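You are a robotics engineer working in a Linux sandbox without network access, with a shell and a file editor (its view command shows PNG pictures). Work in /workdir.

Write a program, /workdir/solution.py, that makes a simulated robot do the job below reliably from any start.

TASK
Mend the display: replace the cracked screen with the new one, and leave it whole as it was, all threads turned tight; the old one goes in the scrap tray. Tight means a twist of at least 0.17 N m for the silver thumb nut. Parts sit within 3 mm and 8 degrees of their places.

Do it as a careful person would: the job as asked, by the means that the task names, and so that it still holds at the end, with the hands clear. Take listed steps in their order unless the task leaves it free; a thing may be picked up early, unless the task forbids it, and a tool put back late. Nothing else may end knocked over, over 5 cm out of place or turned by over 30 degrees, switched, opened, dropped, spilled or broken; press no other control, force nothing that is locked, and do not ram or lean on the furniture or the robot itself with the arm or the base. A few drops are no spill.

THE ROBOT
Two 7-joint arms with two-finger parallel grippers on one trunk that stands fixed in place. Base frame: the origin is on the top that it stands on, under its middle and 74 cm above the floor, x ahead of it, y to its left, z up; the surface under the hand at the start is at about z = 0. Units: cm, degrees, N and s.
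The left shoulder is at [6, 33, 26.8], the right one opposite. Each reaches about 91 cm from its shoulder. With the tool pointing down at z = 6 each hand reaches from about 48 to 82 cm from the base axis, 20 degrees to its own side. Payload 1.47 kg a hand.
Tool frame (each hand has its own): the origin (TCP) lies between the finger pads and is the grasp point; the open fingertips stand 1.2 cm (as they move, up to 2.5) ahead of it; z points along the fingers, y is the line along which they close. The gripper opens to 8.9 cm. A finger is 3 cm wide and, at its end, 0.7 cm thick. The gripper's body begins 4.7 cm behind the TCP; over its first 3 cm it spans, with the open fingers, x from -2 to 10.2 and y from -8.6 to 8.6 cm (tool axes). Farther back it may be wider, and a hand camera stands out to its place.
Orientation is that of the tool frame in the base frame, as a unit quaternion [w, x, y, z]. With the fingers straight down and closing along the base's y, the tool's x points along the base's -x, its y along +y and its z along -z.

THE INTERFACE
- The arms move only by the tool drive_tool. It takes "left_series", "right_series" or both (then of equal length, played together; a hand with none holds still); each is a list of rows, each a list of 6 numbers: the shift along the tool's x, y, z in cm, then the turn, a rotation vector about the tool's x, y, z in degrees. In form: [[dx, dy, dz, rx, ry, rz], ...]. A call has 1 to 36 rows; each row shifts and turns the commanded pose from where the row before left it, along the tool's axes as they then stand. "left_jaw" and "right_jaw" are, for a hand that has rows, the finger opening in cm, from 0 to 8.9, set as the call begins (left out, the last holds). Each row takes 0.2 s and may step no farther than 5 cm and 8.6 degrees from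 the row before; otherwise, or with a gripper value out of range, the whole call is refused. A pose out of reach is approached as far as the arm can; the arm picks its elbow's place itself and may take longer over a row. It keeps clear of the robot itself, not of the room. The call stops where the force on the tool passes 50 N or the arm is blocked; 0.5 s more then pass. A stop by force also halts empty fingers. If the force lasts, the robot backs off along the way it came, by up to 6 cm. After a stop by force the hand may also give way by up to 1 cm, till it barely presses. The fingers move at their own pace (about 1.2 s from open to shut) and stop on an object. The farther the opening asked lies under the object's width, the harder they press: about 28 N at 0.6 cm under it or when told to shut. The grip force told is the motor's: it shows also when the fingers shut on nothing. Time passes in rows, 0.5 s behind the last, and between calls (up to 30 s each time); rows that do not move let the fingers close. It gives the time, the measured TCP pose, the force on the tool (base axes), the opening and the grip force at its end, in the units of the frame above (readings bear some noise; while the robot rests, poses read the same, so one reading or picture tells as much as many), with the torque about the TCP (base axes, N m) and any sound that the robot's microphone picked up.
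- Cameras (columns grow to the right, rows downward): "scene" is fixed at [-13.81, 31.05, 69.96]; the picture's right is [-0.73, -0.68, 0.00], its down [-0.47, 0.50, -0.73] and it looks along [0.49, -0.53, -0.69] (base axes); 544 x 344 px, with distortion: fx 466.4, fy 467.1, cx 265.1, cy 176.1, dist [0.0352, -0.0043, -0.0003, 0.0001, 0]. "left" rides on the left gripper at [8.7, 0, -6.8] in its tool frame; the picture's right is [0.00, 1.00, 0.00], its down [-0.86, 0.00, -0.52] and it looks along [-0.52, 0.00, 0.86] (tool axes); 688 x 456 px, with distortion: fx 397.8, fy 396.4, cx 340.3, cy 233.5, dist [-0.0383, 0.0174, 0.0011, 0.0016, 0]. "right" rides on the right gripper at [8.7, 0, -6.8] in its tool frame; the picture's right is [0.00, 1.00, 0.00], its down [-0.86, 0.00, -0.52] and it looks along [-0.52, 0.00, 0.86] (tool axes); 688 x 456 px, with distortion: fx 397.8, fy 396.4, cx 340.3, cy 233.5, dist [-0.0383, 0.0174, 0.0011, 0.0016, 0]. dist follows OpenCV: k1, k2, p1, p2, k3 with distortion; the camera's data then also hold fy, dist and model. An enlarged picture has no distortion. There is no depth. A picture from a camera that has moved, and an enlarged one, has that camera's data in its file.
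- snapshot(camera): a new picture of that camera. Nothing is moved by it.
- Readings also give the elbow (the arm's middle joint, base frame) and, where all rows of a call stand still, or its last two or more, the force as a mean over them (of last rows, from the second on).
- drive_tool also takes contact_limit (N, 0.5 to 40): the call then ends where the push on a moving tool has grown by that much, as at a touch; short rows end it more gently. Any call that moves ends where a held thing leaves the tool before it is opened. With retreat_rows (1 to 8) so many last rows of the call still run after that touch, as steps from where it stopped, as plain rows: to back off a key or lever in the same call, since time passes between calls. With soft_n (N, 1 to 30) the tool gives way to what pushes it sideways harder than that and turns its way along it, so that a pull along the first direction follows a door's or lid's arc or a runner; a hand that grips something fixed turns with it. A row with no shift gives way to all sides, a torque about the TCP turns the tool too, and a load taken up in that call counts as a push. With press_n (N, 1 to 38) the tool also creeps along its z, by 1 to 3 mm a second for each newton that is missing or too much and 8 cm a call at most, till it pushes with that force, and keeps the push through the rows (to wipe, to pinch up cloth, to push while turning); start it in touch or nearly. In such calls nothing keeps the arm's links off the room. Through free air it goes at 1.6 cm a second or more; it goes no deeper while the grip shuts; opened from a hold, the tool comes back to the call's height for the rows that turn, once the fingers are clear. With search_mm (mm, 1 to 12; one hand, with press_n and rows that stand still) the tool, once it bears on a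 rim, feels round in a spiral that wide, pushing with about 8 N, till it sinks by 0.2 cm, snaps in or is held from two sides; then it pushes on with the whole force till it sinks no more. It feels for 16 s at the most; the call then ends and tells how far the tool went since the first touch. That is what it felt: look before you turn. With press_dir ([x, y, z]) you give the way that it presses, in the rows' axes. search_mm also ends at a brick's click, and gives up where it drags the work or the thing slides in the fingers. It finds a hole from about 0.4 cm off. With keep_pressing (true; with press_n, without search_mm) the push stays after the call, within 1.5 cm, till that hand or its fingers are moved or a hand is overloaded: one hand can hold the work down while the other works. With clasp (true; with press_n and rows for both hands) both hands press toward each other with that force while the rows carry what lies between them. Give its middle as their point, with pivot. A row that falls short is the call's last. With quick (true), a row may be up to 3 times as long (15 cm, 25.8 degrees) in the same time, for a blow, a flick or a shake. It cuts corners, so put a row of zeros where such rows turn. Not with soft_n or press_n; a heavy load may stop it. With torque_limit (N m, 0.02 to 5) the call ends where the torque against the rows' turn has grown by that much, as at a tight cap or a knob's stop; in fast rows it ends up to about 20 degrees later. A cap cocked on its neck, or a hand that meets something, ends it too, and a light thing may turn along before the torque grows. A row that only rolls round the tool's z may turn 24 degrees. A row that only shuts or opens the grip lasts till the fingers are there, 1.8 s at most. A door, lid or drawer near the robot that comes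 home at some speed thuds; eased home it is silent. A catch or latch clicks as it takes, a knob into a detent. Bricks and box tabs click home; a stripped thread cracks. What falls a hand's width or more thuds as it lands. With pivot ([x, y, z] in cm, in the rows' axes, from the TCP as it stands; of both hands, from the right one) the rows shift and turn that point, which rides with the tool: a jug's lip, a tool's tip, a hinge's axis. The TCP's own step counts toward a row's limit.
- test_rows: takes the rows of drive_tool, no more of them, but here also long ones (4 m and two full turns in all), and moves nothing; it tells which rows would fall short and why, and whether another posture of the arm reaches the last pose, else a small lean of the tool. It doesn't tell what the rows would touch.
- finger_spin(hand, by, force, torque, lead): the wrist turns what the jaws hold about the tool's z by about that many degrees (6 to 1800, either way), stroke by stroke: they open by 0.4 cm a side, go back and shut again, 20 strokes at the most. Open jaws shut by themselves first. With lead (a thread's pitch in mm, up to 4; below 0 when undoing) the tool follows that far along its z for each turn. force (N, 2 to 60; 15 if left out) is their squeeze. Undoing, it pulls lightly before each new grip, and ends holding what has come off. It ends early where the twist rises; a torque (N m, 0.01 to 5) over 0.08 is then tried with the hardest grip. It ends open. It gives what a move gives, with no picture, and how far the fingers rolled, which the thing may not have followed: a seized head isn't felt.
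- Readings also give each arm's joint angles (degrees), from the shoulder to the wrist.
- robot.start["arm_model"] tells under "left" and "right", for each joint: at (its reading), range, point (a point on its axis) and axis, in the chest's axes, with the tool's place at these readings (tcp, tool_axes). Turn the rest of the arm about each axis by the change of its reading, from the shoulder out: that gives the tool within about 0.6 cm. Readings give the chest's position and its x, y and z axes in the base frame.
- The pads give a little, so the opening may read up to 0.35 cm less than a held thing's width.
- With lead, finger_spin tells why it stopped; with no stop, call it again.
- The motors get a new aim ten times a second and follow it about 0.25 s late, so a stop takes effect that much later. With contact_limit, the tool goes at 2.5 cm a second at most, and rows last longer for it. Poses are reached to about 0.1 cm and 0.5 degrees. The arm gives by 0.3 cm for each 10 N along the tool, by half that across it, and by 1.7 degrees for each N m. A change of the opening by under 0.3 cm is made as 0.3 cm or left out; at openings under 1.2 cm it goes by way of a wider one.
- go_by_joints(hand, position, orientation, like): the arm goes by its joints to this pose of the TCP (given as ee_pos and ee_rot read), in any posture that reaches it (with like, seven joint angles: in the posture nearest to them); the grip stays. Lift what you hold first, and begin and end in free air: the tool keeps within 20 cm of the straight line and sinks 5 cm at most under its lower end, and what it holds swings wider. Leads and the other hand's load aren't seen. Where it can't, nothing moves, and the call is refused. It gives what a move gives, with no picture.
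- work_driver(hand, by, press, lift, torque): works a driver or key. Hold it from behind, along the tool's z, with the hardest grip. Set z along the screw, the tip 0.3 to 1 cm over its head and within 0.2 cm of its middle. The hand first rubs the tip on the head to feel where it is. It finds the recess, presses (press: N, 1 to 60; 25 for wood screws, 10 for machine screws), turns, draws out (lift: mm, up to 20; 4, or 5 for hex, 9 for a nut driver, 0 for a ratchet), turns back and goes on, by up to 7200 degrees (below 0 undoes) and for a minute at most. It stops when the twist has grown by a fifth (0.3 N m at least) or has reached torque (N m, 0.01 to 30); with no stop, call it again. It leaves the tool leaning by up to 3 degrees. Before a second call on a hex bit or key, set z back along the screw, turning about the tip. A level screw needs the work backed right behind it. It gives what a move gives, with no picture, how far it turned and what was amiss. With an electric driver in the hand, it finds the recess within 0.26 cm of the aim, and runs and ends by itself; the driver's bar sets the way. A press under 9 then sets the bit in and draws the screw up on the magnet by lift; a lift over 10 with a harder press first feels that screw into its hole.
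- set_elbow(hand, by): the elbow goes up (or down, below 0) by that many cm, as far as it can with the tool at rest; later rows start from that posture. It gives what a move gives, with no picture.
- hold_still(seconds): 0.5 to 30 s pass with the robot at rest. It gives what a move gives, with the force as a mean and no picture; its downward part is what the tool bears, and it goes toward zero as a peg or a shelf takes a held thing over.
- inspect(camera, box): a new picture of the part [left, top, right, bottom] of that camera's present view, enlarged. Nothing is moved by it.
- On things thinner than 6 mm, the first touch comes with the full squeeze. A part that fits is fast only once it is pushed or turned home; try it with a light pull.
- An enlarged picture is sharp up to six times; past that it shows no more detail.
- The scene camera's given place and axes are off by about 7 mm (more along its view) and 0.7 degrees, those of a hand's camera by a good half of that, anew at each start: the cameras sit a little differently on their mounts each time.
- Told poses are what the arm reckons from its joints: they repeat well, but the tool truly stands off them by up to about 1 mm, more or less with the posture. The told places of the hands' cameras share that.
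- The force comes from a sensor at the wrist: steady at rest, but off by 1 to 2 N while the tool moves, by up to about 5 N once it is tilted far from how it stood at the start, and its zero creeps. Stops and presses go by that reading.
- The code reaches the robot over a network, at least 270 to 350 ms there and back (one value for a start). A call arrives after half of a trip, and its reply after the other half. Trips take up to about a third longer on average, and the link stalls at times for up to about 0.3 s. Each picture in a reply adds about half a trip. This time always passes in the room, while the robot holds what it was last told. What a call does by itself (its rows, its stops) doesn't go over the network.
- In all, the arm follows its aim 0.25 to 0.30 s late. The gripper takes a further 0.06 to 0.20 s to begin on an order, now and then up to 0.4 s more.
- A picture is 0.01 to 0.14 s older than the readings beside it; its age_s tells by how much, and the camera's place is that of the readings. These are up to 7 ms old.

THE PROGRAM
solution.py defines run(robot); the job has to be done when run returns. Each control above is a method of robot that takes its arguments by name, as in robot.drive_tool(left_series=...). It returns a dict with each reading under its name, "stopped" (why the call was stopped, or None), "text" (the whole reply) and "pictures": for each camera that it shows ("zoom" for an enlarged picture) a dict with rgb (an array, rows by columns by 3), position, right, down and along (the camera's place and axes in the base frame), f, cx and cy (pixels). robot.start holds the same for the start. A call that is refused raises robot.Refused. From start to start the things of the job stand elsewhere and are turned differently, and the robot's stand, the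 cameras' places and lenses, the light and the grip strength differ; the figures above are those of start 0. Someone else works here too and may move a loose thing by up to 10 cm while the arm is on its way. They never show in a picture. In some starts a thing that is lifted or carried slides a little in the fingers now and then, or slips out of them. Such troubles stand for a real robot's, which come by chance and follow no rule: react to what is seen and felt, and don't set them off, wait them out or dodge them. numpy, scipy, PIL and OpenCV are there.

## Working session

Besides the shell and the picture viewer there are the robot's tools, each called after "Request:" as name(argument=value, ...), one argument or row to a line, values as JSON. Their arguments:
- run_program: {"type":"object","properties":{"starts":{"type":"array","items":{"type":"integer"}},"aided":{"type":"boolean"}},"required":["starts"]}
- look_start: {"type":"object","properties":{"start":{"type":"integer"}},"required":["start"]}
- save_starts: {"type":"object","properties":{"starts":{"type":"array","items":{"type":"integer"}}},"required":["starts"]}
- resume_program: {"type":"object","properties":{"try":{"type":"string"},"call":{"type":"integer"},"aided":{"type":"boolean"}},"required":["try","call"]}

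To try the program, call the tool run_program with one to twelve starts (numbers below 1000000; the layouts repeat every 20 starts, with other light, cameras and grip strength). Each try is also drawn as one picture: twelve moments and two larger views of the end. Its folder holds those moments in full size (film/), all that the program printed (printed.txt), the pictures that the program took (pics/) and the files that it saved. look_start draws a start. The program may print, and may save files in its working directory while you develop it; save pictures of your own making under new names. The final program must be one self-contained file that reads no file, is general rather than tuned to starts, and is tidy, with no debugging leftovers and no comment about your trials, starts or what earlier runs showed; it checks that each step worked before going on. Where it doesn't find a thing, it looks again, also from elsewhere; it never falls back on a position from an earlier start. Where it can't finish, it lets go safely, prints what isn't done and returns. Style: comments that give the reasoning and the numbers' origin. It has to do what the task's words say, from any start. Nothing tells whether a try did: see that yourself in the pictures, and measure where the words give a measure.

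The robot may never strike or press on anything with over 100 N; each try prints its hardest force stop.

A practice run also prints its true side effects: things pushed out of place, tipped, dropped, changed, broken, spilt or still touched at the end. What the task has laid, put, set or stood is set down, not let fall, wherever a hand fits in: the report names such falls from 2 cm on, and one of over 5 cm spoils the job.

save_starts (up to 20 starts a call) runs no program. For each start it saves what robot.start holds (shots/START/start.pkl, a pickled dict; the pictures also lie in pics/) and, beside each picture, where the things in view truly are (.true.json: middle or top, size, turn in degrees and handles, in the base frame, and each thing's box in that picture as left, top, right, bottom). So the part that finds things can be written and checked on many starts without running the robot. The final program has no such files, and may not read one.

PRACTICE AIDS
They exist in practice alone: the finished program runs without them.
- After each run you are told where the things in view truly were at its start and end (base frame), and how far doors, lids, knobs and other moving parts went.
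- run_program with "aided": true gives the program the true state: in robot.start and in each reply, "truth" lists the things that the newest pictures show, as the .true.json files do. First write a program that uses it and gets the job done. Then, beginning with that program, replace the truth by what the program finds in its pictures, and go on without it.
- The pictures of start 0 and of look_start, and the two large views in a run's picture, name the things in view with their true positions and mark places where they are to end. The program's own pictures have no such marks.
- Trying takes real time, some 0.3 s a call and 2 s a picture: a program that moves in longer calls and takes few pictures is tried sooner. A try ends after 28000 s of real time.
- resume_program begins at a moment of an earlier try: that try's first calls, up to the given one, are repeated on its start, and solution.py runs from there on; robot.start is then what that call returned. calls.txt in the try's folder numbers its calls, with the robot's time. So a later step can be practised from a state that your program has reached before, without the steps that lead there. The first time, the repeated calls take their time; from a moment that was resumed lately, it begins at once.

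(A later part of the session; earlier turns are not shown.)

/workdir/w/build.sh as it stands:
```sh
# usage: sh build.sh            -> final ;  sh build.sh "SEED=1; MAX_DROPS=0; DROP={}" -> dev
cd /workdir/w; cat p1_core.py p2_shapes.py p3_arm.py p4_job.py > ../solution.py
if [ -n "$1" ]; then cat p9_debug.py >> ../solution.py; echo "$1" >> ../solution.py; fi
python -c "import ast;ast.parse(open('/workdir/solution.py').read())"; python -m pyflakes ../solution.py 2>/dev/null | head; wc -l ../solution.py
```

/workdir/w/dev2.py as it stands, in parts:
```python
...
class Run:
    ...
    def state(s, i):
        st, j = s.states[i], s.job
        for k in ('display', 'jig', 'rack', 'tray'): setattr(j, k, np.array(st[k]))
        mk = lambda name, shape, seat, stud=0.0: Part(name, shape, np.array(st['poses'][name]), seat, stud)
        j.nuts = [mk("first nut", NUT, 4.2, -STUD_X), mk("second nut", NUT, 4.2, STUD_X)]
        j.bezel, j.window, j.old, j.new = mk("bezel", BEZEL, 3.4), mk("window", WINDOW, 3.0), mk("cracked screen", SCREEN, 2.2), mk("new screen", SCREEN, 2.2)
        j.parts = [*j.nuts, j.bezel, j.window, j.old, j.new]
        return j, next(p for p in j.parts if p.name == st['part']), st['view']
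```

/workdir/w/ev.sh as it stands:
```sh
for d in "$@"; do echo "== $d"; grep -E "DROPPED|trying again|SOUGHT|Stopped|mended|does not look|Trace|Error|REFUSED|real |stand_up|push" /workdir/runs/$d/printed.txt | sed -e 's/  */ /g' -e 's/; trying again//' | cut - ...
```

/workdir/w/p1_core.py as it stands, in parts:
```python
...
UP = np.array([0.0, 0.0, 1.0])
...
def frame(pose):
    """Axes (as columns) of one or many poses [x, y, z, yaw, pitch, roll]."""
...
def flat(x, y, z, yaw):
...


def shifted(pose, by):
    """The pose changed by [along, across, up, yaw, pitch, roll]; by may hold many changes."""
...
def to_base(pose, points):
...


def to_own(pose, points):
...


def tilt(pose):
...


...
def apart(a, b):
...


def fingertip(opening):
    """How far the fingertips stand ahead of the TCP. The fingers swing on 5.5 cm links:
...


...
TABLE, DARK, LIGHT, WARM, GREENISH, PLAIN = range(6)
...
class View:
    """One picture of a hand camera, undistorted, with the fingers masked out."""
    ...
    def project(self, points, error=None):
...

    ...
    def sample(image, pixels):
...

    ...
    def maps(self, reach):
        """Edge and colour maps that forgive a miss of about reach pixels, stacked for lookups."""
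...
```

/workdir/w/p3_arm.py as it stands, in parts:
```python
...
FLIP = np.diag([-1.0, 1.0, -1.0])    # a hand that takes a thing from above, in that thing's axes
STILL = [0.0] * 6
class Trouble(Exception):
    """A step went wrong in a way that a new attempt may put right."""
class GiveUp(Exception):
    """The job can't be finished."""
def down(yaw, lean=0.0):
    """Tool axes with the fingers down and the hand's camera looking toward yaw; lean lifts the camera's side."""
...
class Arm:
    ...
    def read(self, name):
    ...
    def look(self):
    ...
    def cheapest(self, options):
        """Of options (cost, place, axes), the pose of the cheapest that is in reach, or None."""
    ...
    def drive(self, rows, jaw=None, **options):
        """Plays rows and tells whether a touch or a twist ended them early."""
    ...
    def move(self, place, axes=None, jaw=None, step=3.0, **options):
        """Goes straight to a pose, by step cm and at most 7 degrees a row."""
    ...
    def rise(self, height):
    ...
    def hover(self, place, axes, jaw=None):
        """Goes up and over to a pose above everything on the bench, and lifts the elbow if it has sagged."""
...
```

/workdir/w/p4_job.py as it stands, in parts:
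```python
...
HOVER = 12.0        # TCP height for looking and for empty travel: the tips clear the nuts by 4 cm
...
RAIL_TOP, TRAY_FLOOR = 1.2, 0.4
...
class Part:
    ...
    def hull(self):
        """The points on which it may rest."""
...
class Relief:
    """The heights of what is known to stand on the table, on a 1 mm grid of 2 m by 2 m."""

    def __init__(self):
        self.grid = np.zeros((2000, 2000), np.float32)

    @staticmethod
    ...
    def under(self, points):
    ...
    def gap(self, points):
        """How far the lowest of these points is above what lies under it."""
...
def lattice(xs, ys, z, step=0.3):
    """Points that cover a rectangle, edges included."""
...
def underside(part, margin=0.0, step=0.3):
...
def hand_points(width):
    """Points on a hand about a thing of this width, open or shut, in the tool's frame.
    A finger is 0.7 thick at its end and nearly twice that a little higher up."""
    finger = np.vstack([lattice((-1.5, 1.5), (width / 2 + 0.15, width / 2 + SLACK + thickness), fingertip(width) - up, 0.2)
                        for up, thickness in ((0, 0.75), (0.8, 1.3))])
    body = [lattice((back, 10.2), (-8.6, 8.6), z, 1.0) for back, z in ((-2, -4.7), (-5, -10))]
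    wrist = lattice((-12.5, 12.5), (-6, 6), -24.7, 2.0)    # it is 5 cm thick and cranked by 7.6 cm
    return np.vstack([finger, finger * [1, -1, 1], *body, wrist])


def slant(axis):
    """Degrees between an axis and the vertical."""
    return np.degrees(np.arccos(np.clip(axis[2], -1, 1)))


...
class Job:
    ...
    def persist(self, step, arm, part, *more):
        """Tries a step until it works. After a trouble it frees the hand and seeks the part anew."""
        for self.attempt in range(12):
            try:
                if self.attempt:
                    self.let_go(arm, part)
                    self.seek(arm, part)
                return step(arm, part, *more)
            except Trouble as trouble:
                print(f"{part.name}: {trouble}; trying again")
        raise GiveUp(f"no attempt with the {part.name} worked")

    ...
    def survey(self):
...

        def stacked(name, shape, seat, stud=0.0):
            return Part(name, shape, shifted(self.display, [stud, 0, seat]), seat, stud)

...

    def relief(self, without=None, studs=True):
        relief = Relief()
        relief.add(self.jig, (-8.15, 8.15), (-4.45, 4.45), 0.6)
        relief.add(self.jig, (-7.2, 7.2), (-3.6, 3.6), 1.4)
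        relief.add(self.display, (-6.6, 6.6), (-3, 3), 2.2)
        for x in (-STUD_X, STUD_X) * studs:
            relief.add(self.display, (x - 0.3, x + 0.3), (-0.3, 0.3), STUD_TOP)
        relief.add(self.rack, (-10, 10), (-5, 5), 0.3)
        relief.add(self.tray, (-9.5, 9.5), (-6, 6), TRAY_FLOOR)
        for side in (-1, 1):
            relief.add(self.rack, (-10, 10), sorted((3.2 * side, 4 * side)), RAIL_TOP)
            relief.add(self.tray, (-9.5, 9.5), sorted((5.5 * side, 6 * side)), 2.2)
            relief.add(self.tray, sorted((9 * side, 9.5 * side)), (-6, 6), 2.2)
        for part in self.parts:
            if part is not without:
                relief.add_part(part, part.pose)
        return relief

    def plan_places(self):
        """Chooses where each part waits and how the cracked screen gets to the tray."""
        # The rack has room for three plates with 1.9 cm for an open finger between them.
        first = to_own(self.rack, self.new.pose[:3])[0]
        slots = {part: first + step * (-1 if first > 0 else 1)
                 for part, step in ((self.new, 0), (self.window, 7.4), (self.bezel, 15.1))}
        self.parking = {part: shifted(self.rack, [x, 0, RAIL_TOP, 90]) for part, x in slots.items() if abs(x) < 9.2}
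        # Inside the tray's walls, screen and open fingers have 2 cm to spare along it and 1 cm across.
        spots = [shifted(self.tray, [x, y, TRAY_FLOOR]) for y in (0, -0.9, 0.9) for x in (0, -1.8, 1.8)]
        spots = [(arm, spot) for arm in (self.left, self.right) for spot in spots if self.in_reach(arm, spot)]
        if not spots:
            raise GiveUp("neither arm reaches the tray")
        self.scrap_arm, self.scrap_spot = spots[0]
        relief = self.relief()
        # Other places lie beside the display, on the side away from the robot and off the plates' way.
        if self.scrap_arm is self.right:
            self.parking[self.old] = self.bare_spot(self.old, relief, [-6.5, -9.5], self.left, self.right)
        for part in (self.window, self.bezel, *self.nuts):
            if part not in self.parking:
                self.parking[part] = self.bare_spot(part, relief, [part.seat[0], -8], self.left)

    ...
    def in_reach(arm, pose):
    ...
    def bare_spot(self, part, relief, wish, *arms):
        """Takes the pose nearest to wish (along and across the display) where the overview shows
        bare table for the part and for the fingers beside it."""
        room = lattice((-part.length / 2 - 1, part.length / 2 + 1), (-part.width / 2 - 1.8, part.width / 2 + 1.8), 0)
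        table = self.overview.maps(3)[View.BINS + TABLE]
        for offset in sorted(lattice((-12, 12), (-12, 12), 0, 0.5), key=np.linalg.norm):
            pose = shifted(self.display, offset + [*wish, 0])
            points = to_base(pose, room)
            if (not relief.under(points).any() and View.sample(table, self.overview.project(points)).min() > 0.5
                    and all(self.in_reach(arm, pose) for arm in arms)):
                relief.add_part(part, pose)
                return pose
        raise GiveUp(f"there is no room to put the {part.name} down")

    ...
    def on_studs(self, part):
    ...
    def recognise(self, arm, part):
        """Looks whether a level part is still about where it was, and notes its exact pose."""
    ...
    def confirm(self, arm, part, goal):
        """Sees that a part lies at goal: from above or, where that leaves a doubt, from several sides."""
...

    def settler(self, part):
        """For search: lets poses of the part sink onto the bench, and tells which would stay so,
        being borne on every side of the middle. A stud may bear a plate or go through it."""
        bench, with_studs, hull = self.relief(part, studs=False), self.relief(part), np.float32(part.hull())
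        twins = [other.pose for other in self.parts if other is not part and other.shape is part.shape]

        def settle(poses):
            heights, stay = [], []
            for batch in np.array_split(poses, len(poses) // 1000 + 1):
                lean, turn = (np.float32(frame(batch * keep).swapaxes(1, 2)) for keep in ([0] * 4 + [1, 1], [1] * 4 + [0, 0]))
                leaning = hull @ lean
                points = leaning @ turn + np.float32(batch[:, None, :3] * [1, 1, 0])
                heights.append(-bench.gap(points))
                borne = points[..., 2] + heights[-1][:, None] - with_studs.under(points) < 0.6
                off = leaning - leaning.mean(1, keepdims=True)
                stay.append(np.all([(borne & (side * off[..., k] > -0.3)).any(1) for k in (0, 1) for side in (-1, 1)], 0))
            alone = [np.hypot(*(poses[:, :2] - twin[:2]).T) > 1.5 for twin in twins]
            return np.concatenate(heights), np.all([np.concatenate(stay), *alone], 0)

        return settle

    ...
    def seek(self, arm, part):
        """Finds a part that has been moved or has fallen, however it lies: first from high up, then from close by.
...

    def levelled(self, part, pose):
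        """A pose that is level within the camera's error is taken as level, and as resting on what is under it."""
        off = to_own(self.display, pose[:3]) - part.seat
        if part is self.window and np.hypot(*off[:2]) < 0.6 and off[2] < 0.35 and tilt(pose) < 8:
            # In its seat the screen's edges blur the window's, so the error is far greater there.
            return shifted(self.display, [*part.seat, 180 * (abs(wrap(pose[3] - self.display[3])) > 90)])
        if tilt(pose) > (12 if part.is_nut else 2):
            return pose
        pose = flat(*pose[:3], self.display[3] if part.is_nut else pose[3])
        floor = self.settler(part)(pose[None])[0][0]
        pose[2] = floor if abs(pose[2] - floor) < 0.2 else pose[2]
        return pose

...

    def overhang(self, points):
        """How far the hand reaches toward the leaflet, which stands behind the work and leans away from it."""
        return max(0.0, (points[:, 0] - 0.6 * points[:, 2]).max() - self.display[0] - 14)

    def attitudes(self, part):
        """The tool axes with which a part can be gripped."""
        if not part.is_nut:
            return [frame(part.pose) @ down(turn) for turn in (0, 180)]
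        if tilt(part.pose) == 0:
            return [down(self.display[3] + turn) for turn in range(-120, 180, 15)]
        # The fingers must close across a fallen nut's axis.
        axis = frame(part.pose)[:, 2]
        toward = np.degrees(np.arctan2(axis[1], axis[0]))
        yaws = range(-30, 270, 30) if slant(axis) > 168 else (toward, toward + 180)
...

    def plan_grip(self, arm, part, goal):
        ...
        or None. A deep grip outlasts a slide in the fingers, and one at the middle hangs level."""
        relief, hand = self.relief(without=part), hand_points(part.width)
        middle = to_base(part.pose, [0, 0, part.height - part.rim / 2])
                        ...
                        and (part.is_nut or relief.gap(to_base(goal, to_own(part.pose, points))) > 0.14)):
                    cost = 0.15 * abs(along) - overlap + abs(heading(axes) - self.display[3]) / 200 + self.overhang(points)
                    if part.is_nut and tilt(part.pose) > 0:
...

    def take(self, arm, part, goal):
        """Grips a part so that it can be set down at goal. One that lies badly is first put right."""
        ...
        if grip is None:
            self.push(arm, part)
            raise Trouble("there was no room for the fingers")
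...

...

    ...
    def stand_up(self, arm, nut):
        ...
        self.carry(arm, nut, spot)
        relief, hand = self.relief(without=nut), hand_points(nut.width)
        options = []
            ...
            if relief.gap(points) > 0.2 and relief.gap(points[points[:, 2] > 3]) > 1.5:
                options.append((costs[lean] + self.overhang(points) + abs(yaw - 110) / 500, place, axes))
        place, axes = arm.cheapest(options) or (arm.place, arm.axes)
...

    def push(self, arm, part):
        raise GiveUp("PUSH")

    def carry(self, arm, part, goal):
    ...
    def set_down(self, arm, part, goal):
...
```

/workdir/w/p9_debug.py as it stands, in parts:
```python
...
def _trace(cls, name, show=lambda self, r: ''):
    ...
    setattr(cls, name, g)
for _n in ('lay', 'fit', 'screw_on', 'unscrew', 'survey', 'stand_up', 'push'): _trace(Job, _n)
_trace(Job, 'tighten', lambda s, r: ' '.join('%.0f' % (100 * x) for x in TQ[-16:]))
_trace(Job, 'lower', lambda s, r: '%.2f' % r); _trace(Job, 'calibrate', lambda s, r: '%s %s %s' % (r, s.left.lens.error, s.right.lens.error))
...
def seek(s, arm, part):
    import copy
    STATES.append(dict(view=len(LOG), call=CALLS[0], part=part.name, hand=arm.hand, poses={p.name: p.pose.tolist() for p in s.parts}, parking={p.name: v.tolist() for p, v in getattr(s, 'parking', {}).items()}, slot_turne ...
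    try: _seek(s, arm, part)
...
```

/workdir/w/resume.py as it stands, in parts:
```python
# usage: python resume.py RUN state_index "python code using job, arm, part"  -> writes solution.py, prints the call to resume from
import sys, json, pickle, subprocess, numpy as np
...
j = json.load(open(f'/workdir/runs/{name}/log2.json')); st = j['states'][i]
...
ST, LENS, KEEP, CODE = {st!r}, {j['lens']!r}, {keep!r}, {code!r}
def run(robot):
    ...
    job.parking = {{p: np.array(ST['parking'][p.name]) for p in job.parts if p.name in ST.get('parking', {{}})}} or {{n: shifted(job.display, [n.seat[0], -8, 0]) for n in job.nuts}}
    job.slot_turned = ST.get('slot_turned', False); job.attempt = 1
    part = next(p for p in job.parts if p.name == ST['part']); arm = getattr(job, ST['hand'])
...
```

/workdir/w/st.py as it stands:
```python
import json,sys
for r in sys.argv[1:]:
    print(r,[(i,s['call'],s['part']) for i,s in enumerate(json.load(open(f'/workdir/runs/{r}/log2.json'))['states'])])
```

```bash
cd /workdir/w; python - <<'E'
s=open('p4_job.py').read()
def rep(a,b,n=1):
    global s
    assert s.count(a)==n,(a,s.count(a))
    s=s.replace(a,b)
rep('''    def __init__(self):
        self.grid = np.zeros((2000, 2000), np.float32)
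''','''    AXIS = np.arange(-1000, 1000, dtype=np.float32) / 10

    def __init__(self, foot):
        """Begins with the leaflet, which rises 26.5 cm over 19.3 cm from its foot (an x for each y)."""
        self.grid = np.clip((self.AXIS[:, None] - np.float32(foot)) * np.float32(26.5 / 19.3), 0, 26.5)
''')
rep('''    A finger is 0.7 thick at its end and nearly twice that a little higher up."""''','''    A finger is 0.7 thick at its end and nearly twice that from 1 cm higher up."""''')
rep("((0, 0.75), (0.8, 1.3))","((0, 0.75), (1.05, 1.3))")
rep('''def slant(axis):''','''def has_room(part, pose, relief):
    """Whether a hand could take a part that lay level at this pose, with 2 mm to spare on each side."""
    width = part.width + 0.4
    return relief.gap(to_base(pose, hand_points(width) @ FLIP + (fingertip(width) + 0.1) * UP)) > 0


def slant(axis):''')
rep('''                    self.seek(arm, part)
                return step''','''                    self.seek(arm, part)
                    self.check_nuts_near(arm, part)
                return step''')
rep('''
        def stacked(name''','''        self.leaflet = self.find_leaflet()

        def stacked(name''')
rep('''    def relief(self, without=None, studs=True):
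        relief = Relief()
''','''    def find_leaflet(self):
        """For each y, where the bare table ends beyond the rack, less 4 mm for the overview's error.
        What the overview doesn't show counts as taken."""
        xs = self.rack[0] + np.arange(10.8, 25, 0.1)
        ground = np.stack(np.broadcast_arrays(xs, Relief.AXIS[:, None], 0), -1)
        bare = View.sample(self.overview.maps(3)[View.BINS + TABLE], self.overview.project(ground)) > 0.5
        return xs[0] + 0.1 * np.cumprod(bare, 1).sum(1) - 0.4

    def relief(self, *without, studs=True):
        relief = Relief(self.leaflet)
''')
rep("            if part is not without:","            if part not in without:")
s=s.replace("relief(without=part)","relief(part)").replace("relief(without=nut)","relief(nut)")
a=s.index("        # The rack has room for three plates"); b=s.index("        # Inside the tray's walls")
s=s[:a]+'''        # The rack has room for three plates, with 1.5 and 1.8 cm between them for an open finger.
        first, relief = to_own(self.rack, self.new.pose[:3])[0], self.relief()
        self.parking = {}
        for part, step in ((self.new, 0), (self.bezel, 7.1), (self.window, 14.7)):
            x = first - np.copysign(step, first)
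            slot = shifted(self.rack, [x, 0, RAIL_TOP, 90])
            if abs(x) < 9.2 and (part is self.new or has_room(part, slot, relief)):
                self.parking[part] = slot
'''+s[b:]
rep('''        self.scrap_arm, self.scrap_spot = spots[0]
        relief = self.relief()
''','''        self.scrap_arm, self.scrap_spot = spots[0]
''')
rep('''                    and all(self.in_reach(arm, pose) for arm in arms)):''','''                    and has_room(part, pose, relief) and all(self.in_reach(arm, pose) for arm in arms)):''')
a=s.index("    def overhang("); b=s.index("    def attitudes(")
s=s[:a]+s[b:]
rep(" / 200 + self.overhang(points)"," / 200")
rep("costs[lean] + self.overhang(points) + abs","costs[lean] + abs")
rep("            self.push(arm, part)","            self.drag(arm, part)")
rep('''    def push(self, arm, part):
        raise GiveUp("PUSH")
''','''    def way_out(self, part):
        """The shortest slide that brings a part to lie level with room for the fingers. It may sink
        on the way but not climb; only where nothing else helps may it push the nuts aside."""
        below, settle = to_base(part.pose, underside(part)), self.settler(part)
        shifts = np.array(sorted(lattice((-9, 9), (-9, 9), 0, 0.5), key=np.linalg.norm))
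        shifts = shifts[np.linalg.norm(shifts, axis=1) >= 1 + 0.5 * max(self.attempt - 2, 0)]
        for loose in ([part], [part, *self.nuts]):
            relief = self.relief(*loose)
            for shift in shifts:
                end = flat(*(part.pose[:3] + shift), part.pose[3])
                floor = relief.under(to_base(end, underside(part, margin=0.3)))
                end[2] = floor.max()
                way = np.linspace(0, 1, 12)[:, None, None] * shift
                if (np.mean(floor == end[2]) > 0.1 and end[2] in (0, np.float32(RAIL_TOP)) and (end[2] == 0 or settle(end[None])[1][0])
                        and relief.gap(below + way).min() > min(relief.gap(below), 0) - 0.25 and has_room(part, end, relief)):
                    return shift
        raise GiveUp(f"the {part.name} lies where the fingers can't take it")

    def drag(self, arm, part):
        """Presses on a part with the fingertips, spread along it so that it doesn't turn, and slides it free."""
        shift, normal = self.way_out(part), frame(part.pose)[:, 2] * [1, 1, 0]
        opening = 0 if part.is_nut else 7.5
        # On a slope only the fingers' upper corners bear, 1.5 cm from their middle.
        place = to_base(part.pose, [0, 0, part.height]) + 1.5 * normal / max(np.linalg.norm(normal), 0.2)
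        place += fingertip(opening) * UP
        relief, hand = self.relief(part), hand_points(opening)
        options = [(-min(relief.gap(at + hand @ axes.T) for at in (place, place + shift)), place, axes)
                   for axes in (down(part.pose[3] - 90), down(part.pose[3] + 90))]
        place, axes = arm.cheapest(options) or (None, None)
        if place is None:
            raise GiveUp(f"the {part.name} is out of reach")
        arm.hover([*place[:2], HOVER], axes, opening)
        arm.move(place + 1.5 * UP)
        arm.move(place - UP, step=0.2, contact_limit=2.5)
        arm.move(arm.place + shift, step=0.15, press_n=4)
        part.pose = flat(*(part.pose[:3] + shift), part.pose[3])
        arm.rise(HOVER)
''')
rep('''    def levelled(self''','''    def check_nuts_near(self, arm, part):
        """A plate that fell or was dragged may have pushed a waiting nut aside, or may hide it."""
        for nut in self.nuts:
            if not part.is_nut and not self.on_studs(nut) and apart(nut.pose, part.pose) < 9:
                arm.hover([*nut.pose[:2], HOVER], down(self.display[3]), 8.9)
                if tilt(nut.pose) > 0 or not self.recognise(arm, nut):
                    with contextlib.suppress(GiveUp):
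                        self.seek(arm, nut)
                nut.just_sought = False

    def levelled(self''')
open('p4_job.py','w').write(s)

s=open('p9_debug.py').read()
s=s.replace("'stand_up', 'push')","'stand_up', 'drag')").replace("_trace(Job, 'tighten'","_trace(Job, 'way_out', lambda s, r: r); _trace(Job, 'find_leaflet', lambda s, r: r[np.int32(1000 + 10 * (s.display[1] + np.array([-13, -6, 0, 6, 13, 19.5, 22])))] - s.display[0])\n_trace(Job, 'tighten'")
s=s.replace("slot_turned=bool(","leaflet=np.round(s.leaflet, 1).tolist(), slot_turned=bool(")
open('p9_debug.py','w').write(s)
s=open('resume.py').read()
s=s.replace("    job.slot_turned =","    job.leaflet = np.array(ST.get('leaflet', [job.display[0] + 17.5] * 2000))\n    job.slot_turned =")
open('resume.py','w').write(s)
s=open('dev2.py').read()
s=s.replace("        j.parts = [","        j.leaflet = np.array(st.get('leaflet', [j.display[0] + 17.5] * 2000))\n        j.parts = [")
open('dev2.py','w').write(s)
E
sed -i 's/stand_up|push/stand_up|drag|way_out/' ev.sh
cat > t19.py <<'E'
exec(open('/workdir/w/dev2.py').read())
for name,i,pose in (('035_start4',0,[26.23,3.4,1.2,89.7,0,0]),('035_start17',3,[26.68,-11.08,1.85,89.74,0.06,41.98]),('035_start2',3,[24.64,-16.53,2.14,90.11,0.09,-50.32]),('035_start0',1,[31.2,-6.3,1.8,118,-.4,41.9])):
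    r=Run(name); j,part,n=r.state(i); part.pose=np.array(pose); t=time.time(); print(name,j.way_out(part),time.time()-t)
E
python t19.py; grep -E "SOUGHT|grip |trying" /workdir/runs/035_start8/printed.txt | tail -8
```

```text
035_start4 [1.5 0.  0. ] 0.710345983505249
035_start17 [5. 0. 0.] 1.2656779289245605
035_start2 [-5.5  0.   0. ] 0.7130117416381836
035_start0 [0. 9. 0.] 0.9238145351409912
  t441 c188 grip new screen [-0.02 -0.    2.47] h93 l0 F[ 0.1  0.  -0.1] w5.20
new screen: dropped on purpose; trying again
  t503 c209 SOUGHT new screen EST [21.08 -6.18  1.6 ] yaw 92 tilt 0 TRUE [21.1, -6.3, 1.6] yaw -88.0 tilt 0
  t524 c219 grip new screen [-0.02 -0.    2.47] h92 l0 F[0.4 0.1 0. ] w5.20
new screen: dropped on purpose; trying again
  t590 c242 SOUGHT new screen EST [ 28.37 -19.25   1.53] yaw 90 tilt 25 TRUE [28.4, -19.4, 1.5] yaw -90.0 tilt 25
new screen: the fingers met something; trying again
  t668 c269 SOUGHT new screen EST [ 28.38 -19.25   1.51] yaw 90 tilt 25 TRUE [28.4, -19.4, 1.5] yaw -90.0 tilt 25
```

```bash
cd /workdir/w; python - <<'E'
s=open('p4_job.py').read()
def rep(a,b,n=1):
    global s
    assert s.count(a)==n,(a,s.count(a))
    s=s.replace(a,b)
a=s.index("        below, settle = to_base(part.pose, underside"); b=s.index("        raise GiveUp(f\"the {part.name} lies where")
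s=s[:a]+'''        shifts = np.array(sorted(lattice((-9, 9), (-9, 9), 0, 0.5), key=np.linalg.norm))
        shifts = shifts[np.linalg.norm(shifts, axis=1) >= 1 + 0.5 * max(self.attempt - 2, 0)]
        ends = flat(*part.pose[:4]) + np.c_[shifts, 0 * shifts]
        for pushed in ((), self.nuts):
            relief, below = self.relief(part, *pushed), to_base(part.pose, part.hull())
            below = below[below[:, 2] > relief.under(below) - 0.25]    # the rest touch already
            ends[:, 2], stays = self.settler(part, *pushed)(ends)
            for shift, end in zip(shifts[stays], ends[stays]):
                way = np.linspace([0, 0, 0], shift, 20)[:, None]
                if relief.gap(below + way).min() > -0.25 and has_room(part, end, relief):
                    return shift
'''+s[b:]
rep("    def settler(self, part):","    def settler(self, part, *ignored):")
rep("        bench, with_studs, hull = self.relief(part, studs=False), self.relief(part), np.float32(part.hull())\n","        bench, with_studs = self.relief(part, *ignored, studs=False), self.relief(part, *ignored)\n        hull = np.float32(part.hull())\n")
open('p4_job.py','w').write(s)
E
python t19.py; python st.py 035_start4 035_start8 035_start17 035_start2 035_start0
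cat > rec.txt <<'E'
arm.rise(HOVER)
goal = job.parking[part]
def step(arm, part):
    if not job.attempt: raise Trouble('resumed')
    job.take(arm, part, goal); job.set_down(arm, part, goal); job.confirm(arm, part, goal); print('RECOVERED')
job.overview = None
job.persist(step, arm, part)
E
python resume.py 035_start17 1 "$(cat rec.txt)"
```

```text
035_start4 [1.5 0.  0. ] 0.6895895004272461
035_start17 [5. 0. 0.] 1.2383458614349365
035_start2 [-5.5  0.   0. ] 0.6062049865722656
035_start0 [ 6.  -0.5  0. ] 1.2857179641723633
035_start4 [(0, 122, 'window')]
035_start8 [(0, 194, 'new screen'), (1, 225, 'new screen'), (2, 253, 'new screen')]
035_start17 [(0, 110, 'bezel'), (1, 198, 'window'), (2, 256, 'window'), (3, 313, 'window')]
035_start2 [(0, 119, 'window'), (1, 179, 'window'), (2, 240, 'window'), (3, 302, 'window')]
035_start0 [(0, 169, 'window'), (1, 202, 'window')]
1591 ../solution.py
resume 035_start17 198 window
```

Request:
resume_program(
  try="035_start17",
  call=198,
  aided=true,
)

```text
start 17: the program ran to its end; ended at 1407 s after 289 calls; force stops 0; side effects: none; picture: runs/037_start17/film.png
truly, at the start (base frame, cm): new screen middle [20.5, 5.5, 1.6], turned -87.0 degrees; clear cover window middle [23.0, -14.0, 3.2], turned -90.0 degrees; black front bezel middle [23.0, -14.0, 3.8], turned -90.0 degrees; silver thumb nut middle [23.0, -8.4, 4.9], turned -90.0 degrees; silver thumb nut middle [23.0, -19.6, 4.9], turned -90.0 degrees; cracked screen middle [23.0, -14.0, 2.6], turned -90.0 degrees; scrap tray top [26.5, -34.0, 0.4], turned -90.0 degrees; scrap tray middle [26.5, -34.0, 1.1], turned -90.0 degrees; display leaflet middle [49.4, -23.3, 13.3], turned -95.0 degrees; panel back case middle [23.0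, -14.0, 2.9], turned -90.0 degrees; black stop cap middle [36.5, 22.5, 0.9], turned -90.0 degrees; yellow die spring middle [30.5, 22.5, 1.9], turned -90.0 degrees
truly, at the end (base frame, cm): new screen middle [22.9, -14.1, 2.6], turned -90.0 degrees; clear cover window middle [27.0, -9.5, 2.0], turned -90.0 degrees; black front bezel middle [35.5, 5.4, 1.6], turned -91.0 degrees; silver thumb nut middle [31.0, -8.6, 0.8], turned 22.0 degrees; silver thumb nut middle [30.9, -19.7, 0.8], turned 22.0 degrees; cracked screen middle [26.5, -34.0, 0.8], turned 1.0 degrees; scrap tray top [26.5, -34.0, 0.4], turned -90.0 degrees; panel back case middle [22.9, -14.0, 2.9], turned -90.0 degrees; display leaflet middle [49.4, -23.3, 13.3], turned -95.0 degrees; scrap tray middle [26.5, -34.0, 1.1], turned -90.0 degrees
                                                                                                                                                                                                                                                                                                                                                                                                                                                                                                                                                                                                                                                                                                                                                                                                                                                                                                                                                                                                                                                                                                                                                                                                                                                                                                                                                                                                                                                                                                                                                                                                                                 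                                                                                                                                                                                                                                                                                                                                                                                                                                                                                                                                                                                                                                                                                                                                                                                                                                                                                                                                                                 .
```

```bash
cd /workdir/runs; cut -c1-260 037_start17/printed.txt | grep -v '^ *\.$' | head -80
```

```text
window: resumed; trying again
    #2 seek WINDOW [ 23.02 -14.06   3.    89.49   0.     0.  ] q0.52 LOW 13s
    #2 seek WINDOW [ 22.72 -14.22   2.89  89.96   1.17  -9.84] q0.52 LOW 5s
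    #2 seek WINDOW [ 26.89 -10.29   1.87  92.01  -0.11  41.07] q0.89 13s
    #5 seek WINDOW [ 26.88 -10.25   1.79  92.    -0.17  40.58] q0.92 3s
  t529 c213 SOUGHT window EST [ 27.01 -10.25   1.94] yaw 92 tilt 41 TRUE [27.1, -10.2, 2.0] yaw -88.0 tilt 40
    #6 recognise NUT [30.86 -8.65  0.   89.35  0.    0.  ] q1.00
  t539 c216 way_out window [5. 0. 0.]
  t561 c223 drag window 
window: there was no room for the fingers; trying again
    #9 seek WINDOW [ 22.94 -14.41   3.    89.51   0.     0.  ] q0.47 LOW 10s
    #9 seek WINDOW [ 22.93 -14.19   2.9   89.62   2.17   4.93] q0.53 LOW 5s
    #9 seek WINDOW [ 26.92 -10.19   1.81  91.23   0.18  39.59] q0.88 11s
    #12 seek WINDOW [ 26.92 -10.22   1.77  91.31   0.02  39.84] q0.92 4s
  t612 c238 SOUGHT window EST [ 27.04 -10.21   1.92] yaw 91 tilt 40 TRUE [27.1, -10.1, 1.9] yaw -88.0 tilt 39
    #13 recognise NUT [30.84 -8.7   0.   89.35  0.    0.  ] q1.00
  t622 c241 way_out window [5. 0. 0.]
  t644 c248 drag window 
window: there was no room for the fingers; trying again
    #16 seek WINDOW [ 22.95 -14.37   3.    89.58   0.     0.  ] q0.49 LOW 12s
    #16 seek WINDOW [ 22.95 -14.19   2.89  89.49   2.57   0.38] q0.52 LOW 5s
    #16 seek WINDOW [ 26.96 -10.16   1.82  90.6    0.28  38.98] q0.87 11s
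    #19 seek WINDOW [ 26.95 -10.2    1.76  90.78   0.1   39.34] q0.91 5s
  t698 c265 SOUGHT window EST [ 27.07 -10.19   1.92] yaw 91 tilt 39 TRUE [27.2, -10.1, 1.9] yaw -89.0 tilt 39
    #20 recognise NUT [30.88 -8.67  0.   89.35  0.    0.  ] q1.00
  t708 c268 way_out window [5. 0. 0.]
  t730 c275 drag window 
window: there was no room for the fingers; trying again
    #23 seek WINDOW [ 22.96 -14.16   3.    89.46   0.     0.  ] q0.50 LOW 12s
    #23 seek WINDOW [ 22.95 -14.17   2.91  89.61   1.63   6.25] q0.53 LOW 4s
    #23 seek WINDOW [ 27.01 -10.13   1.77  89.9    0.1   38.3 ] q0.86 10s
    #26 seek WINDOW [ 27.   -10.17   1.71  89.93   0.01  38.49] q0.91 4s
  t783 c291 SOUGHT window EST [ 27.12 -10.17   1.87] yaw 90 tilt 38 TRUE [27.2, -10.1, 1.9] yaw -90.0 tilt 38
    #27 recognise NUT [30.86 -8.7   0.   89.35  0.    0.  ] q1.00
  t792 c294 way_out window [5. 0. 0.]
  t815 c301 drag window 
window: there was no room for the fingers; trying again
    #30 seek WINDOW [ 22.95 -14.4    3.    89.56   0.     0.  ] q0.48 LOW 11s
    #30 seek WINDOW [ 22.94 -14.19   2.85  89.66   2.43   1.78] q0.53 LOW 3s
    #30 seek WINDOW [ 26.98 -10.03   1.77  89.55   0.06  38.34] q0.86 11s
    #33 seek WINDOW [ 26.97 -10.08   1.73  89.6   -0.06  38.66] q0.90 5s
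  t866 c317 SOUGHT window EST [ 27.1  -10.08   1.88] yaw 90 tilt 39 TRUE [27.2, -10.0, 1.9] yaw -90.0 tilt 38
    #34 recognise NUT [30.87 -8.69  0.   89.35  0.    0.  ] q1.00
  t876 c320 way_out window [5. 0. 0.]
  t899 c327 drag window 
window: there was no room for the fingers; trying again
    #37 seek WINDOW [ 22.96 -14.38   3.    89.54   0.     0.  ] q0.49 LOW 11s
    #37 seek WINDOW [ 22.93 -14.23   2.84  89.5    0.05   7.4 ] q0.50 LOW 5s
    #37 seek WINDOW [27.   -9.99  1.72 89.52  0.06 38.39] q0.85 10s
    #40 seek WINDOW [ 26.96 -10.03   1.76  89.66   0.05  38.84] q0.91 5s
  t952 c344 SOUGHT window EST [ 27.08 -10.03   1.91] yaw 90 tilt 39 TRUE [27.2, -9.9, 1.9] yaw -90.0 tilt 38
    #41 recognise NUT [30.88 -8.67  0.   89.35  0.    0.  ] q1.00
  t962 c347 way_out window [5. 0. 0.]
  t985 c354 drag window 
window: there was no room for the fingers; trying again
    #44 seek WINDOW [ 22.95 -14.19   3.    89.55   0.     0.  ] q0.50 LOW 11s
    #44 seek WINDOW [ 22.91 -14.17   2.82  89.43   0.25   7.64] q0.52 LOW 4s
    #44 seek WINDOW [26.96 -9.94  1.78 89.56  0.21 38.55] q0.86 10s
    #47 seek WINDOW [26.95 -9.97  1.74 89.7   0.   39.  ] q0.91 4s
  t1036 c371 SOUGHT window EST [27.08 -9.97  1.9 ] yaw 90 tilt 39 TRUE [27.2, -9.9, 1.9] yaw -90.0 tilt 38
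    #48 recognise NUT [30.85 -8.67  0.   89.35  0.    0.  ] q1.00
  t1046 c374 way_out window [5. 0. 0.]
  t1068 c381 drag window 
window: there was no room for the fingers; trying again
    #51 seek WINDOW [ 22.95 -14.37   3.    89.53   0.     0.  ] q0.45 LOW 11s
    #51 seek WINDOW [ 22.95 -14.17   2.85  89.54   2.86   0.4 ] q0.53 LOW 5s
    #51 seek WINDOW [26.91 -9.85  1.79 89.55  0.19 39.06] q0.87 11s
    #54 seek WINDOW [26.92 -9.88  1.74 89.41  0.33 39.57] q0.90 4s
  t1122 c398 SOUGHT window EST [27.05 -9.88  1.89] yaw 89 tilt 40 TRUE [27.1, -9.8, 1.9] yaw -90.0 tilt 39
    #55 recognise NUT [30.9  -8.67  0.   89.35  0.    0.  ] q1.00
  t1132 c401 way_out window [5. 0. 0.]
  t1154 c408 drag window 
window: there was no room for the fingers; trying again
    #58 seek WINDOW [ 22.95 -14.16   3.    89.52   0.     0.  ] q0.52 LOW 9s
    #58 seek WINDOW [ 22.93 -14.19   2.85  89.37   1.09   6.47] q0.52 LOW 4s
    #58 seek WINDOW [26.86 -9.83  1.97 89.41  1.42 38.98] q0.83 8s
    #61 seek WINDOW [26.85 -9.82  1.75 89.64  0.01 39.7 ] q0.90 4s
  t1199 c422 SOUGHT window EST [26.98 -9.82  1.91] yaw 90 tilt 40 TRUE [27.1, -9.7, 1.9] yaw -90.0 tilt 39
    #62 recognise NUT [30.87 -8.68  0.   89.35  0.    0.  ] q1.00
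  t1209 c425 way_out window [5. 0. 0.]
```

```bash
cd /workdir/w; sed -i 's/^job.overview = None/job.overview = None\n_p = job.persist/' rec.txt; python resume.py 035_start4 0 "$(cat rec.txt)"
```

```text
1591 ../solution.py
resume 035_start4 122 window
```

Request:
resume_program(
  try="035_start4",
  call=122,
  aided=true,
)

```text
start 4: the program ran to its end; ended at 478 s after 55 calls; force stops 0; side effects: none; picture: runs/038_start4/film.png
truly, at the start (base frame, cm): new screen middle [20.5, 5.5, 1.6], turned -87.0 degrees; clear cover window middle [23.0, -14.0, 3.2], turned -90.0 degrees; black front bezel middle [23.0, -14.0, 3.8], turned -90.0 degrees; silver thumb nut middle [23.0, -8.4, 4.9], turned -90.0 degrees; silver thumb nut middle [23.0, -19.6, 4.9], turned -90.0 degrees; cracked screen middle [23.0, -14.0, 2.6], turned -90.0 degrees; scrap tray top [26.5, -34.0, 0.4], turned -90.0 degrees; display leaflet middle [55.3, -21.1, 13.3], turned -96.0 degrees; scrap tray middle [26.5, -34.0, 1.1], turned -90.0 degrees; panel back case middle [23.0, -14.0, 2.9], turned -90.0 degrees; black stop cap middle [36.5, 22.5, 0.9], turned -90.0 degrees; yellow die spring middle [30.5, 22.5, 1.9], turned -90.0 degrees; pilot punch middle [23.9, 20.6, 1.8], turned -90.0 degrees; black stop cap middle [36.5, 29.0, 0.9], turned -90.0 degrees; square punch middle [23.9, 24.6, 1.8], turned -90.0 degrees; yellow die spring middle [30.5, 29.0, 1.9], turned -90.0 degrees
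truly, at the end (base frame, cm): new screen middle [20.5, 5.5, 1.6], turned -87.0 degrees; clear cover window middle [27.9, 5.5, 1.4], turned -91.0 degrees; black front bezel middle [35.6, 5.5, 1.6], turned -90.0 degrees; silver thumb nut middle [31.0, -8.4, 0.8], turned 22.0 degrees; silver thumb nut middle [31.0, -19.5, 0.8], turned 22.0 degrees; cracked screen middle [23.0, -13.9, 2.6], turned -90.0 degrees; scrap tray top [26.5, -34.0, 0.4], turned -90.0 degrees; pilot punch middle [23.9, 20.6, 1.8], turned -90.0 degrees; yellow die spring middle [30.5, 22.5, 1.9], turned -90.0 degrees; square punch middle [23.9, 24.6, 1.8], turned -90.0 degrees; black stop cap middle [36.5, 22.5, 0.9], turned -90.0 degrees; panel back case middle [23.0, -13.9, 2.9], turned -90.0 degrees; yellow die spring middle [30.5, 29.0, 1.9], turned -90.0 degrees; steel dowel middle [18.9, 27.4, 2.0], turned -90.0 degrees; window punch middle [23.9, 29.2, 1.8], turned -90.0 degrees; black stop cap middle [36.5, 29.0, 0.9], turned -90.0 degrees
                                                                                                                                                                                                                                                                                                                                                                                                                                                                                                                                                                                                                                                                                                                                                                                                                                                                                                                                                                                                                                                                                                                                                                                                                                                                                                                                                                                                                 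                                                                                                                                                                                                                                                                                                                                                                                                                                                                                                                                                                                                                                                                                                                                                                                                                                                                                                                                                                                                                                                                                                                                                                                 .
```

```bash
cd /workdir/runs; cut -c1-200 038_start4/printed.txt | grep -v '^ *\.*$' | grep -v " seek " | head -40
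cd /workdir/w; cat > hook.txt <<'E'
part.pose = np.array(POSE)
n = frame(part.pose)[:, 2]; out = n * [1, 1, 0] / np.hypot(*n[:2])
side = -np.sign(frame(part.pose)[:, 1] @ out)
edge = to_base(part.pose, [0, side * part.width / 2, 0]); print(edge)
axes = down(90)
tip = 3.15
place = np.r_[(edge - 1.3 * out)[:2], tip + fingertip(0)]
arm.hover([*place[:2], HOVER], axes, 0); arm.move(place + UP); print(arm.move(place, step=0.3, contact_limit=4))
def tell():
    arm.look(); print(arm.place, arm.read('wrist_force'), arm.ended, [(t['centre'], t['yaw'], t['tilt']) for t in TRUTH[0] if part.name.split()[0] in t['name'] and 'centre' in t])
tell()
for k in range(6):
    hit = arm.move(arm.place + out, step=0.2, contact_limit=8); tell()
    if hit: break
arm.rise(HOVER); tell()
E
python resume.py 035_start17 1 "POSE=[26.88,-10.25,1.79,92,-0.17,40.58]
$(cat hook.txt)"
```

```text
window: resumed; trying again
  t368 c139 SOUGHT window EST [26.25  3.39  1.39] yaw 90 tilt 0 TRUE [26.3, 3.3, 1.4] yaw -90.0 tilt 0
  t368 c139 way_out window [1.5 0.  0. ]
  t393 c146 drag window 
window: there was no room for the fingers; trying again
  t448 c162 SOUGHT window EST [27.78  3.49  1.4 ] yaw 90 tilt 0 TRUE [27.8, 3.4, 1.4] yaw -90.0 tilt 0
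    #12 recognise WINDOW [27.77  3.48  1.2  89.66  0.    0.  ] q0.92
    #13 recognise WINDOW [27.75  3.49  1.2  89.85  0.    0.  ] q0.90
  t466 c170 grip window [1.49 0.   1.59] h90 l0 F[-0.4  0.2  1.3] w5.61
  t475 c174 lower window 0.00
    #14 recognise WINDOW [27.91  5.65  1.2  88.86  0.    0.  ] q0.92
RECOVERED
1591 ../solution.py
resume 035_start17 198 window
```

Request:
resume_program(
  try="035_start17",
  call=198,
  aided=true,
)

```text
start 17: the program ran to its end; ended at 500 s after 19 calls; force stops 0; side effects: none; picture: runs/039_start17/film.png
truly, at the start (base frame, cm): new screen middle [20.5, 5.5, 1.6], turned -87.0 degrees; clear cover window middle [23.0, -14.0, 3.2], turned -90.0 degrees; black front bezel middle [23.0, -14.0, 3.8], turned -90.0 degrees; silver thumb nut middle [23.0, -8.4, 4.9], turned -90.0 degrees; silver thumb nut middle [23.0, -19.6, 4.9], turned -90.0 degrees; cracked screen middle [23.0, -14.0, 2.6], turned -90.0 degrees; scrap tray top [26.5, -34.0, 0.4], turned -90.0 degrees; scrap tray middle [26.5, -34.0, 1.1], turned -90.0 degrees; display leaflet middle [49.4, -23.3, 13.3], turned -95.0 degrees; panel back case middle [23.0, -14.0, 2.9], turned -90.0 degrees; black stop cap middle [36.5, 22.5, 0.9], turned -90.0 degrees; yellow die spring middle [30.5, 22.5, 1.9], turned -90.0 degrees
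truly, at the end (base frame, cm): new screen middle [22.9, -14.1, 2.6], turned -90.0 degrees; clear cover window middle [28.0, -10.1, 1.6], turned -90.0 degrees; black front bezel middle [35.5, 5.4, 1.6], turned -91.0 degrees; silver thumb nut middle [31.2, -8.6, 0.8], turned 23.0 degrees; silver thumb nut middle [30.9, -19.7, 0.8], turned 22.0 degrees; cracked screen middle [26.5, -34.0, 0.8], turned 1.0 degrees; scrap tray top [26.5, -34.0, 0.4], turned -90.0 degrees; panel back case middle [22.9, -14.0, 2.9], turned -90.0 degrees; display leaflet middle [49.4, -23.3, 13.3], turned -95.0 degrees; scrap tray middle [26.5, -34.0, 1.1], turned -90.0 degrees
                                                                                                                                                                                                                                                                                                                                                                                                                                                                                                                                                                                                                                                                                                                                                                                                                                                                                                                                                                                                                                                                                                                                                                                                                                                                                                                                                                                                                                                                                                                                                                                                                                                                                                                                                                                                     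                                                                                                                                                                                                                                                                                                                                                                                                                                                                                                                                                                                                                                                                                                                                                                                             .
```

```bash
cd /workdir/runs; cut -c1-200 039_start17/printed.txt | grep -v '^ *\.*$' | head -40
```

```text
[ 24.75 -10.33   3.61]
False
[ 23.46 -10.37   5.66] [-0.8 -0.1 -0.3] None [([27.1, -10.2, 2.0], -88.0, 40)]
[ 24.46 -10.34   5.66] [-0.8  0.2  0. ] None [([27.4, -10.1, 1.8], -90.0, 36)]
[ 25.45 -10.31   5.66] [-1.2 -0.1 -0.1] None [([28.0, -10.1, 1.6], -90.0, 30)]
[ 26.45 -10.28   5.66] [-1.3 -0.1 -0.3] None [([28.0, -10.1, 1.6], -90.0, 30)]
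[ 27.45 -10.24   5.66] [-1.1  0.   0. ] None [([28.0, -10.1, 1.6], -90.0, 30)]
[ 28.45 -10.21   5.66] [-1.  -0.2 -0.3] None [([28.0, -10.1, 1.6], -90.0, 30)]
[ 29.45 -10.18   5.66] [-1.   0.  -0.2] None [([28.0, -10.1, 1.6], -90.0, 30)]
[ 29.45 -10.18  12.  ] [-0.9 -0.3 -0.1] None [([28.0, -10.1, 1.6], -90.0, 30)]
```

```bash
cd /workdir/w; cat > hook.txt <<'E'
part.pose = np.array(POSE)
n = frame(part.pose)[:, 2]; out = n * [1, 1, 0] / np.hypot(*n[:2])
side = -np.sign(frame(part.pose)[:, 1] @ out)
edge = to_base(part.pose, [0, side * part.width / 2, part.height]); print(edge)
axes = down(part.pose[3] + TURN)
place = edge + 1.1 * out + fingertip(7.5) * UP
arm.hover([*place[:2], HOVER], axes, 7.5); arm.move(place + UP); print(arm.move(place - UP, step=0.2, contact_limit=2.5))
def tell():
    arm.look(); print(arm.place, arm.read('wrist_force'), arm.ended, [(t['centre'], t['yaw'], t['tilt']) for t in TRUTH[0] if part.name.split()[0] in t['name'] and 'centre' in t])
tell()
for k in range(7):
    hit = arm.move(arm.place + out, step=0.08, press_n=5); tell()
arm.rise(HOVER); tell()
E
python resume.py 035_start17 1 "POSE=[26.88,-10.25,1.79,92,-0.17,40.58]; TURN=90
$(cat hook.txt)"
```

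```text
1591 ../solution.py
resume 035_start17 198 window
```

Request:
resume_program(
  try="035_start17",
  call=198,
  aided=true,
)

```text
start 17: the program ran to its end; ended at 517 s after 21 calls; force stops 0; side effects: none; picture: runs/040_start17/film.png
truly, at the start (base frame, cm): new screen middle [20.5, 5.5, 1.6], turned -87.0 degrees; clear cover window middle [23.0, -14.0, 3.2], turned -90.0 degrees; black front bezel middle [23.0, -14.0, 3.8], turned -90.0 degrees; silver thumb nut middle [23.0, -8.4, 4.9], turned -90.0 degrees; silver thumb nut middle [23.0, -19.6, 4.9], turned -90.0 degrees; cracked screen middle [23.0, -14.0, 2.6], turned -90.0 degrees; scrap tray top [26.5, -34.0, 0.4], turned -90.0 degrees; scrap tray middle [26.5, -34.0, 1.1], turned -90.0 degrees; display leaflet middle [49.4, -23.3, 13.3], turned -95.0 degrees; panel back case middle [23.0, -14.0, 2.9], turned -90.0 degrees; black stop cap middle [36.5, 22.5, 0.9], turned -90.0 degrees; yellow die spring middle [30.5, 22.5, 1.9], turned -90.0 degrees
truly, at the end (base frame, cm): new screen middle [23.1, -14.1, 2.6], turned -90.0 degrees; clear cover window middle [30.2, -9.8, 0.2], turned -90.0 degrees; black front bezel middle [35.5, 5.4, 1.6], turned -91.0 degrees; silver thumb nut middle [33.7, -8.5, 0.8], turned 22.0 degrees; silver thumb nut middle [30.9, -19.7, 0.8], turned 22.0 degrees; cracked screen middle [26.5, -34.0, 0.8], turned 1.0 degrees; scrap tray top [26.5, -34.0, 0.4], turned -90.0 degrees; panel back case middle [23.0, -14.0, 2.9], turned -90.0 degrees; display leaflet middle [49.4, -23.3, 13.3], turned -95.0 degrees; scrap tray middle [26.5, -34.0, 1.1], turned -90.0 degrees
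                                                                                                                                                                                                                                                                                                                                                                                                                                                                                                                                                                                                                                                                                                                                                                                                                                                                                                                                                                                                                                                                                                                                                                                                                                                                                                                                                                                                                                                                                                                                                                                                                                                                                                                                                                                                                                                                                                                                                                                                                                                                                                                                                                                                                                                                                                                                                                                                                                                                                                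                                                                                                  .
```

```bash
cd /workdir/runs; cut -c1-200 040_start17/printed.txt | grep -v '^ *\.*$' | head -40
```

```text
[ 25.01 -10.32   3.92]
True
[ 26.11 -10.37   5.27] [-0.8  0.1  0. ] stopped in row 9 (left hand): the force on the tool changed by as much as was asked; the commanded pose now lies on the row's line, as far along as the tool got
[ 27.11 -10.34   4.6 ] [-4.1 -0.5  4.6] None [([28.4, -9.9, 1.4], -90.0, 25)]
[ 28.11 -10.31   3.18] [-1.3  0.4 -0.5] None [([29.4, -9.7, 0.6], -90.0, 7)]
[ 29.11 -10.28   2.67] [-2.2 -0.3  3.8] None [([30.2, -9.7, 0.5], -90.0, 6)]
[ 30.11 -10.24   2.13] [-3.4 -0.3  4.1] None [([30.2, -9.8, 0.2], -90.0, 0)]
[ 31.11 -10.21   2.13] [-4.4  0.2  5.7] None [([30.2, -9.8, 0.2], -90.0, 0)]
[ 32.11 -10.18   2.13] [-3.7 -0.2  5.5] None [([30.2, -9.8, 0.2], -90.0, 0)]
[ 33.11 -10.15   2.13] [-4.6  0.1  5.6] None [([30.2, -9.8, 0.2], -90.0, 0)]
[ 33.38 -10.15  11.84] [-0.7  0.  -0.5] None [([30.2, -9.8, 0.2], -90.0, 0)]
```

```bash
cd /workdir/w; cat > hook2.txt <<'E'
for opening, press, way, step in ((7.5, 4, [0, 1.2, 0], 0.15), (0, 4, [0, -1.2, 0], 0.15), (7.5, 12, [0, 1.2, 0], 0.15), (3, 2, [0, -1.2, 0], 0.15), (7.5, 4, [0, 1.2, 0], 0.6)):
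    arm.rise(HOVER); arm.look(); c = np.array([t['centre'] for t in TRUTH[0] if 'window' in t['name'] and 'centre' in t][0])
    place = c + [-0.5, 0, 0.2 + fingertip(opening)]
    arm.hover([*place[:2], HOVER], axes, opening); arm.move(place + UP); arm.move(place - UP, step=0.2, contact_limit=2.5)
    arm.drive([STILL] * 4, press_n=press); print('press', opening, press, c, arm.read('wrist_force'))
    arm.move(arm.place + way, step=step, press_n=press); tell()
E
python resume.py 035_start17 1 "POSE=[26.88,-10.25,1.79,92,-0.17,40.58]; TURN=90
$(sed 's/range(7)/range(4)/' hook.txt)
$(cat hook2.txt)"
```

```text
1591 ../solution.py
resume 035_start17 198 window
```

Request:
resume_program(
  try="035_start17",
  call=198,
  aided=true,
)

```text
start 17: the program ran to its end; ended at 547 s after 43 calls; force stops 0; side effects: none; picture: runs/041_start17/film.png
truly, at the start (base frame, cm): new screen middle [20.5, 5.5, 1.6], turned -87.0 degrees; clear cover window middle [23.0, -14.0, 3.2], turned -90.0 degrees; black front bezel middle [23.0, -14.0, 3.8], turned -90.0 degrees; silver thumb nut middle [23.0, -8.4, 4.9], turned -90.0 degrees; silver thumb nut middle [23.0, -19.6, 4.9], turned -90.0 degrees; cracked screen middle [23.0, -14.0, 2.6], turned -90.0 degrees; scrap tray top [26.5, -34.0, 0.4], turned -90.0 degrees; scrap tray middle [26.5, -34.0, 1.1], turned -90.0 degrees; display leaflet middle [49.4, -23.3, 13.3], turned -95.0 degrees; panel back case middle [23.0, -14.0, 2.9], turned -90.0 degrees; black stop cap middle [36.5, 22.5, 0.9], turned -90.0 degrees; yellow die spring middle [30.5, 22.5, 1.9], turned -90.0 degrees
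truly, at the end (base frame, cm): new screen middle [23.1, -14.1, 2.6], turned -90.0 degrees; clear cover window middle [30.2, -9.8, 0.2], turned -90.0 degrees; black front bezel middle [35.5, 5.4, 1.6], turned -91.0 degrees; silver thumb nut middle [33.7, -8.6, 1.0], turned 31.0 degrees; silver thumb nut middle [30.9, -19.7, 0.8], turned 22.0 degrees; cracked screen middle [26.5, -34.0, 0.8], turned 1.0 degrees; scrap tray top [26.5, -34.0, 0.4], turned -90.0 degrees; panel back case middle [23.0, -14.0, 2.9], turned -90.0 degrees; display leaflet middle [49.4, -23.3, 13.3], turned -95.0 degrees; scrap tray middle [26.5, -34.0, 1.1], turned -90.0 degrees
                                                                                                                                                                                                                                                                                                                                                                                                                                                                                                                                                                                                                                                                                                                                                                                                                                                                                                                                                                                                                                                                                                                                                                                                                                                                                                                                                                                                                                                                                                                                                                                                                                                                                                                                                                                                      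                                                                                                                                                                                                                                                                                                                                                                                                                                                                                                                                                                                                                                                                                                                                                                                            .
```

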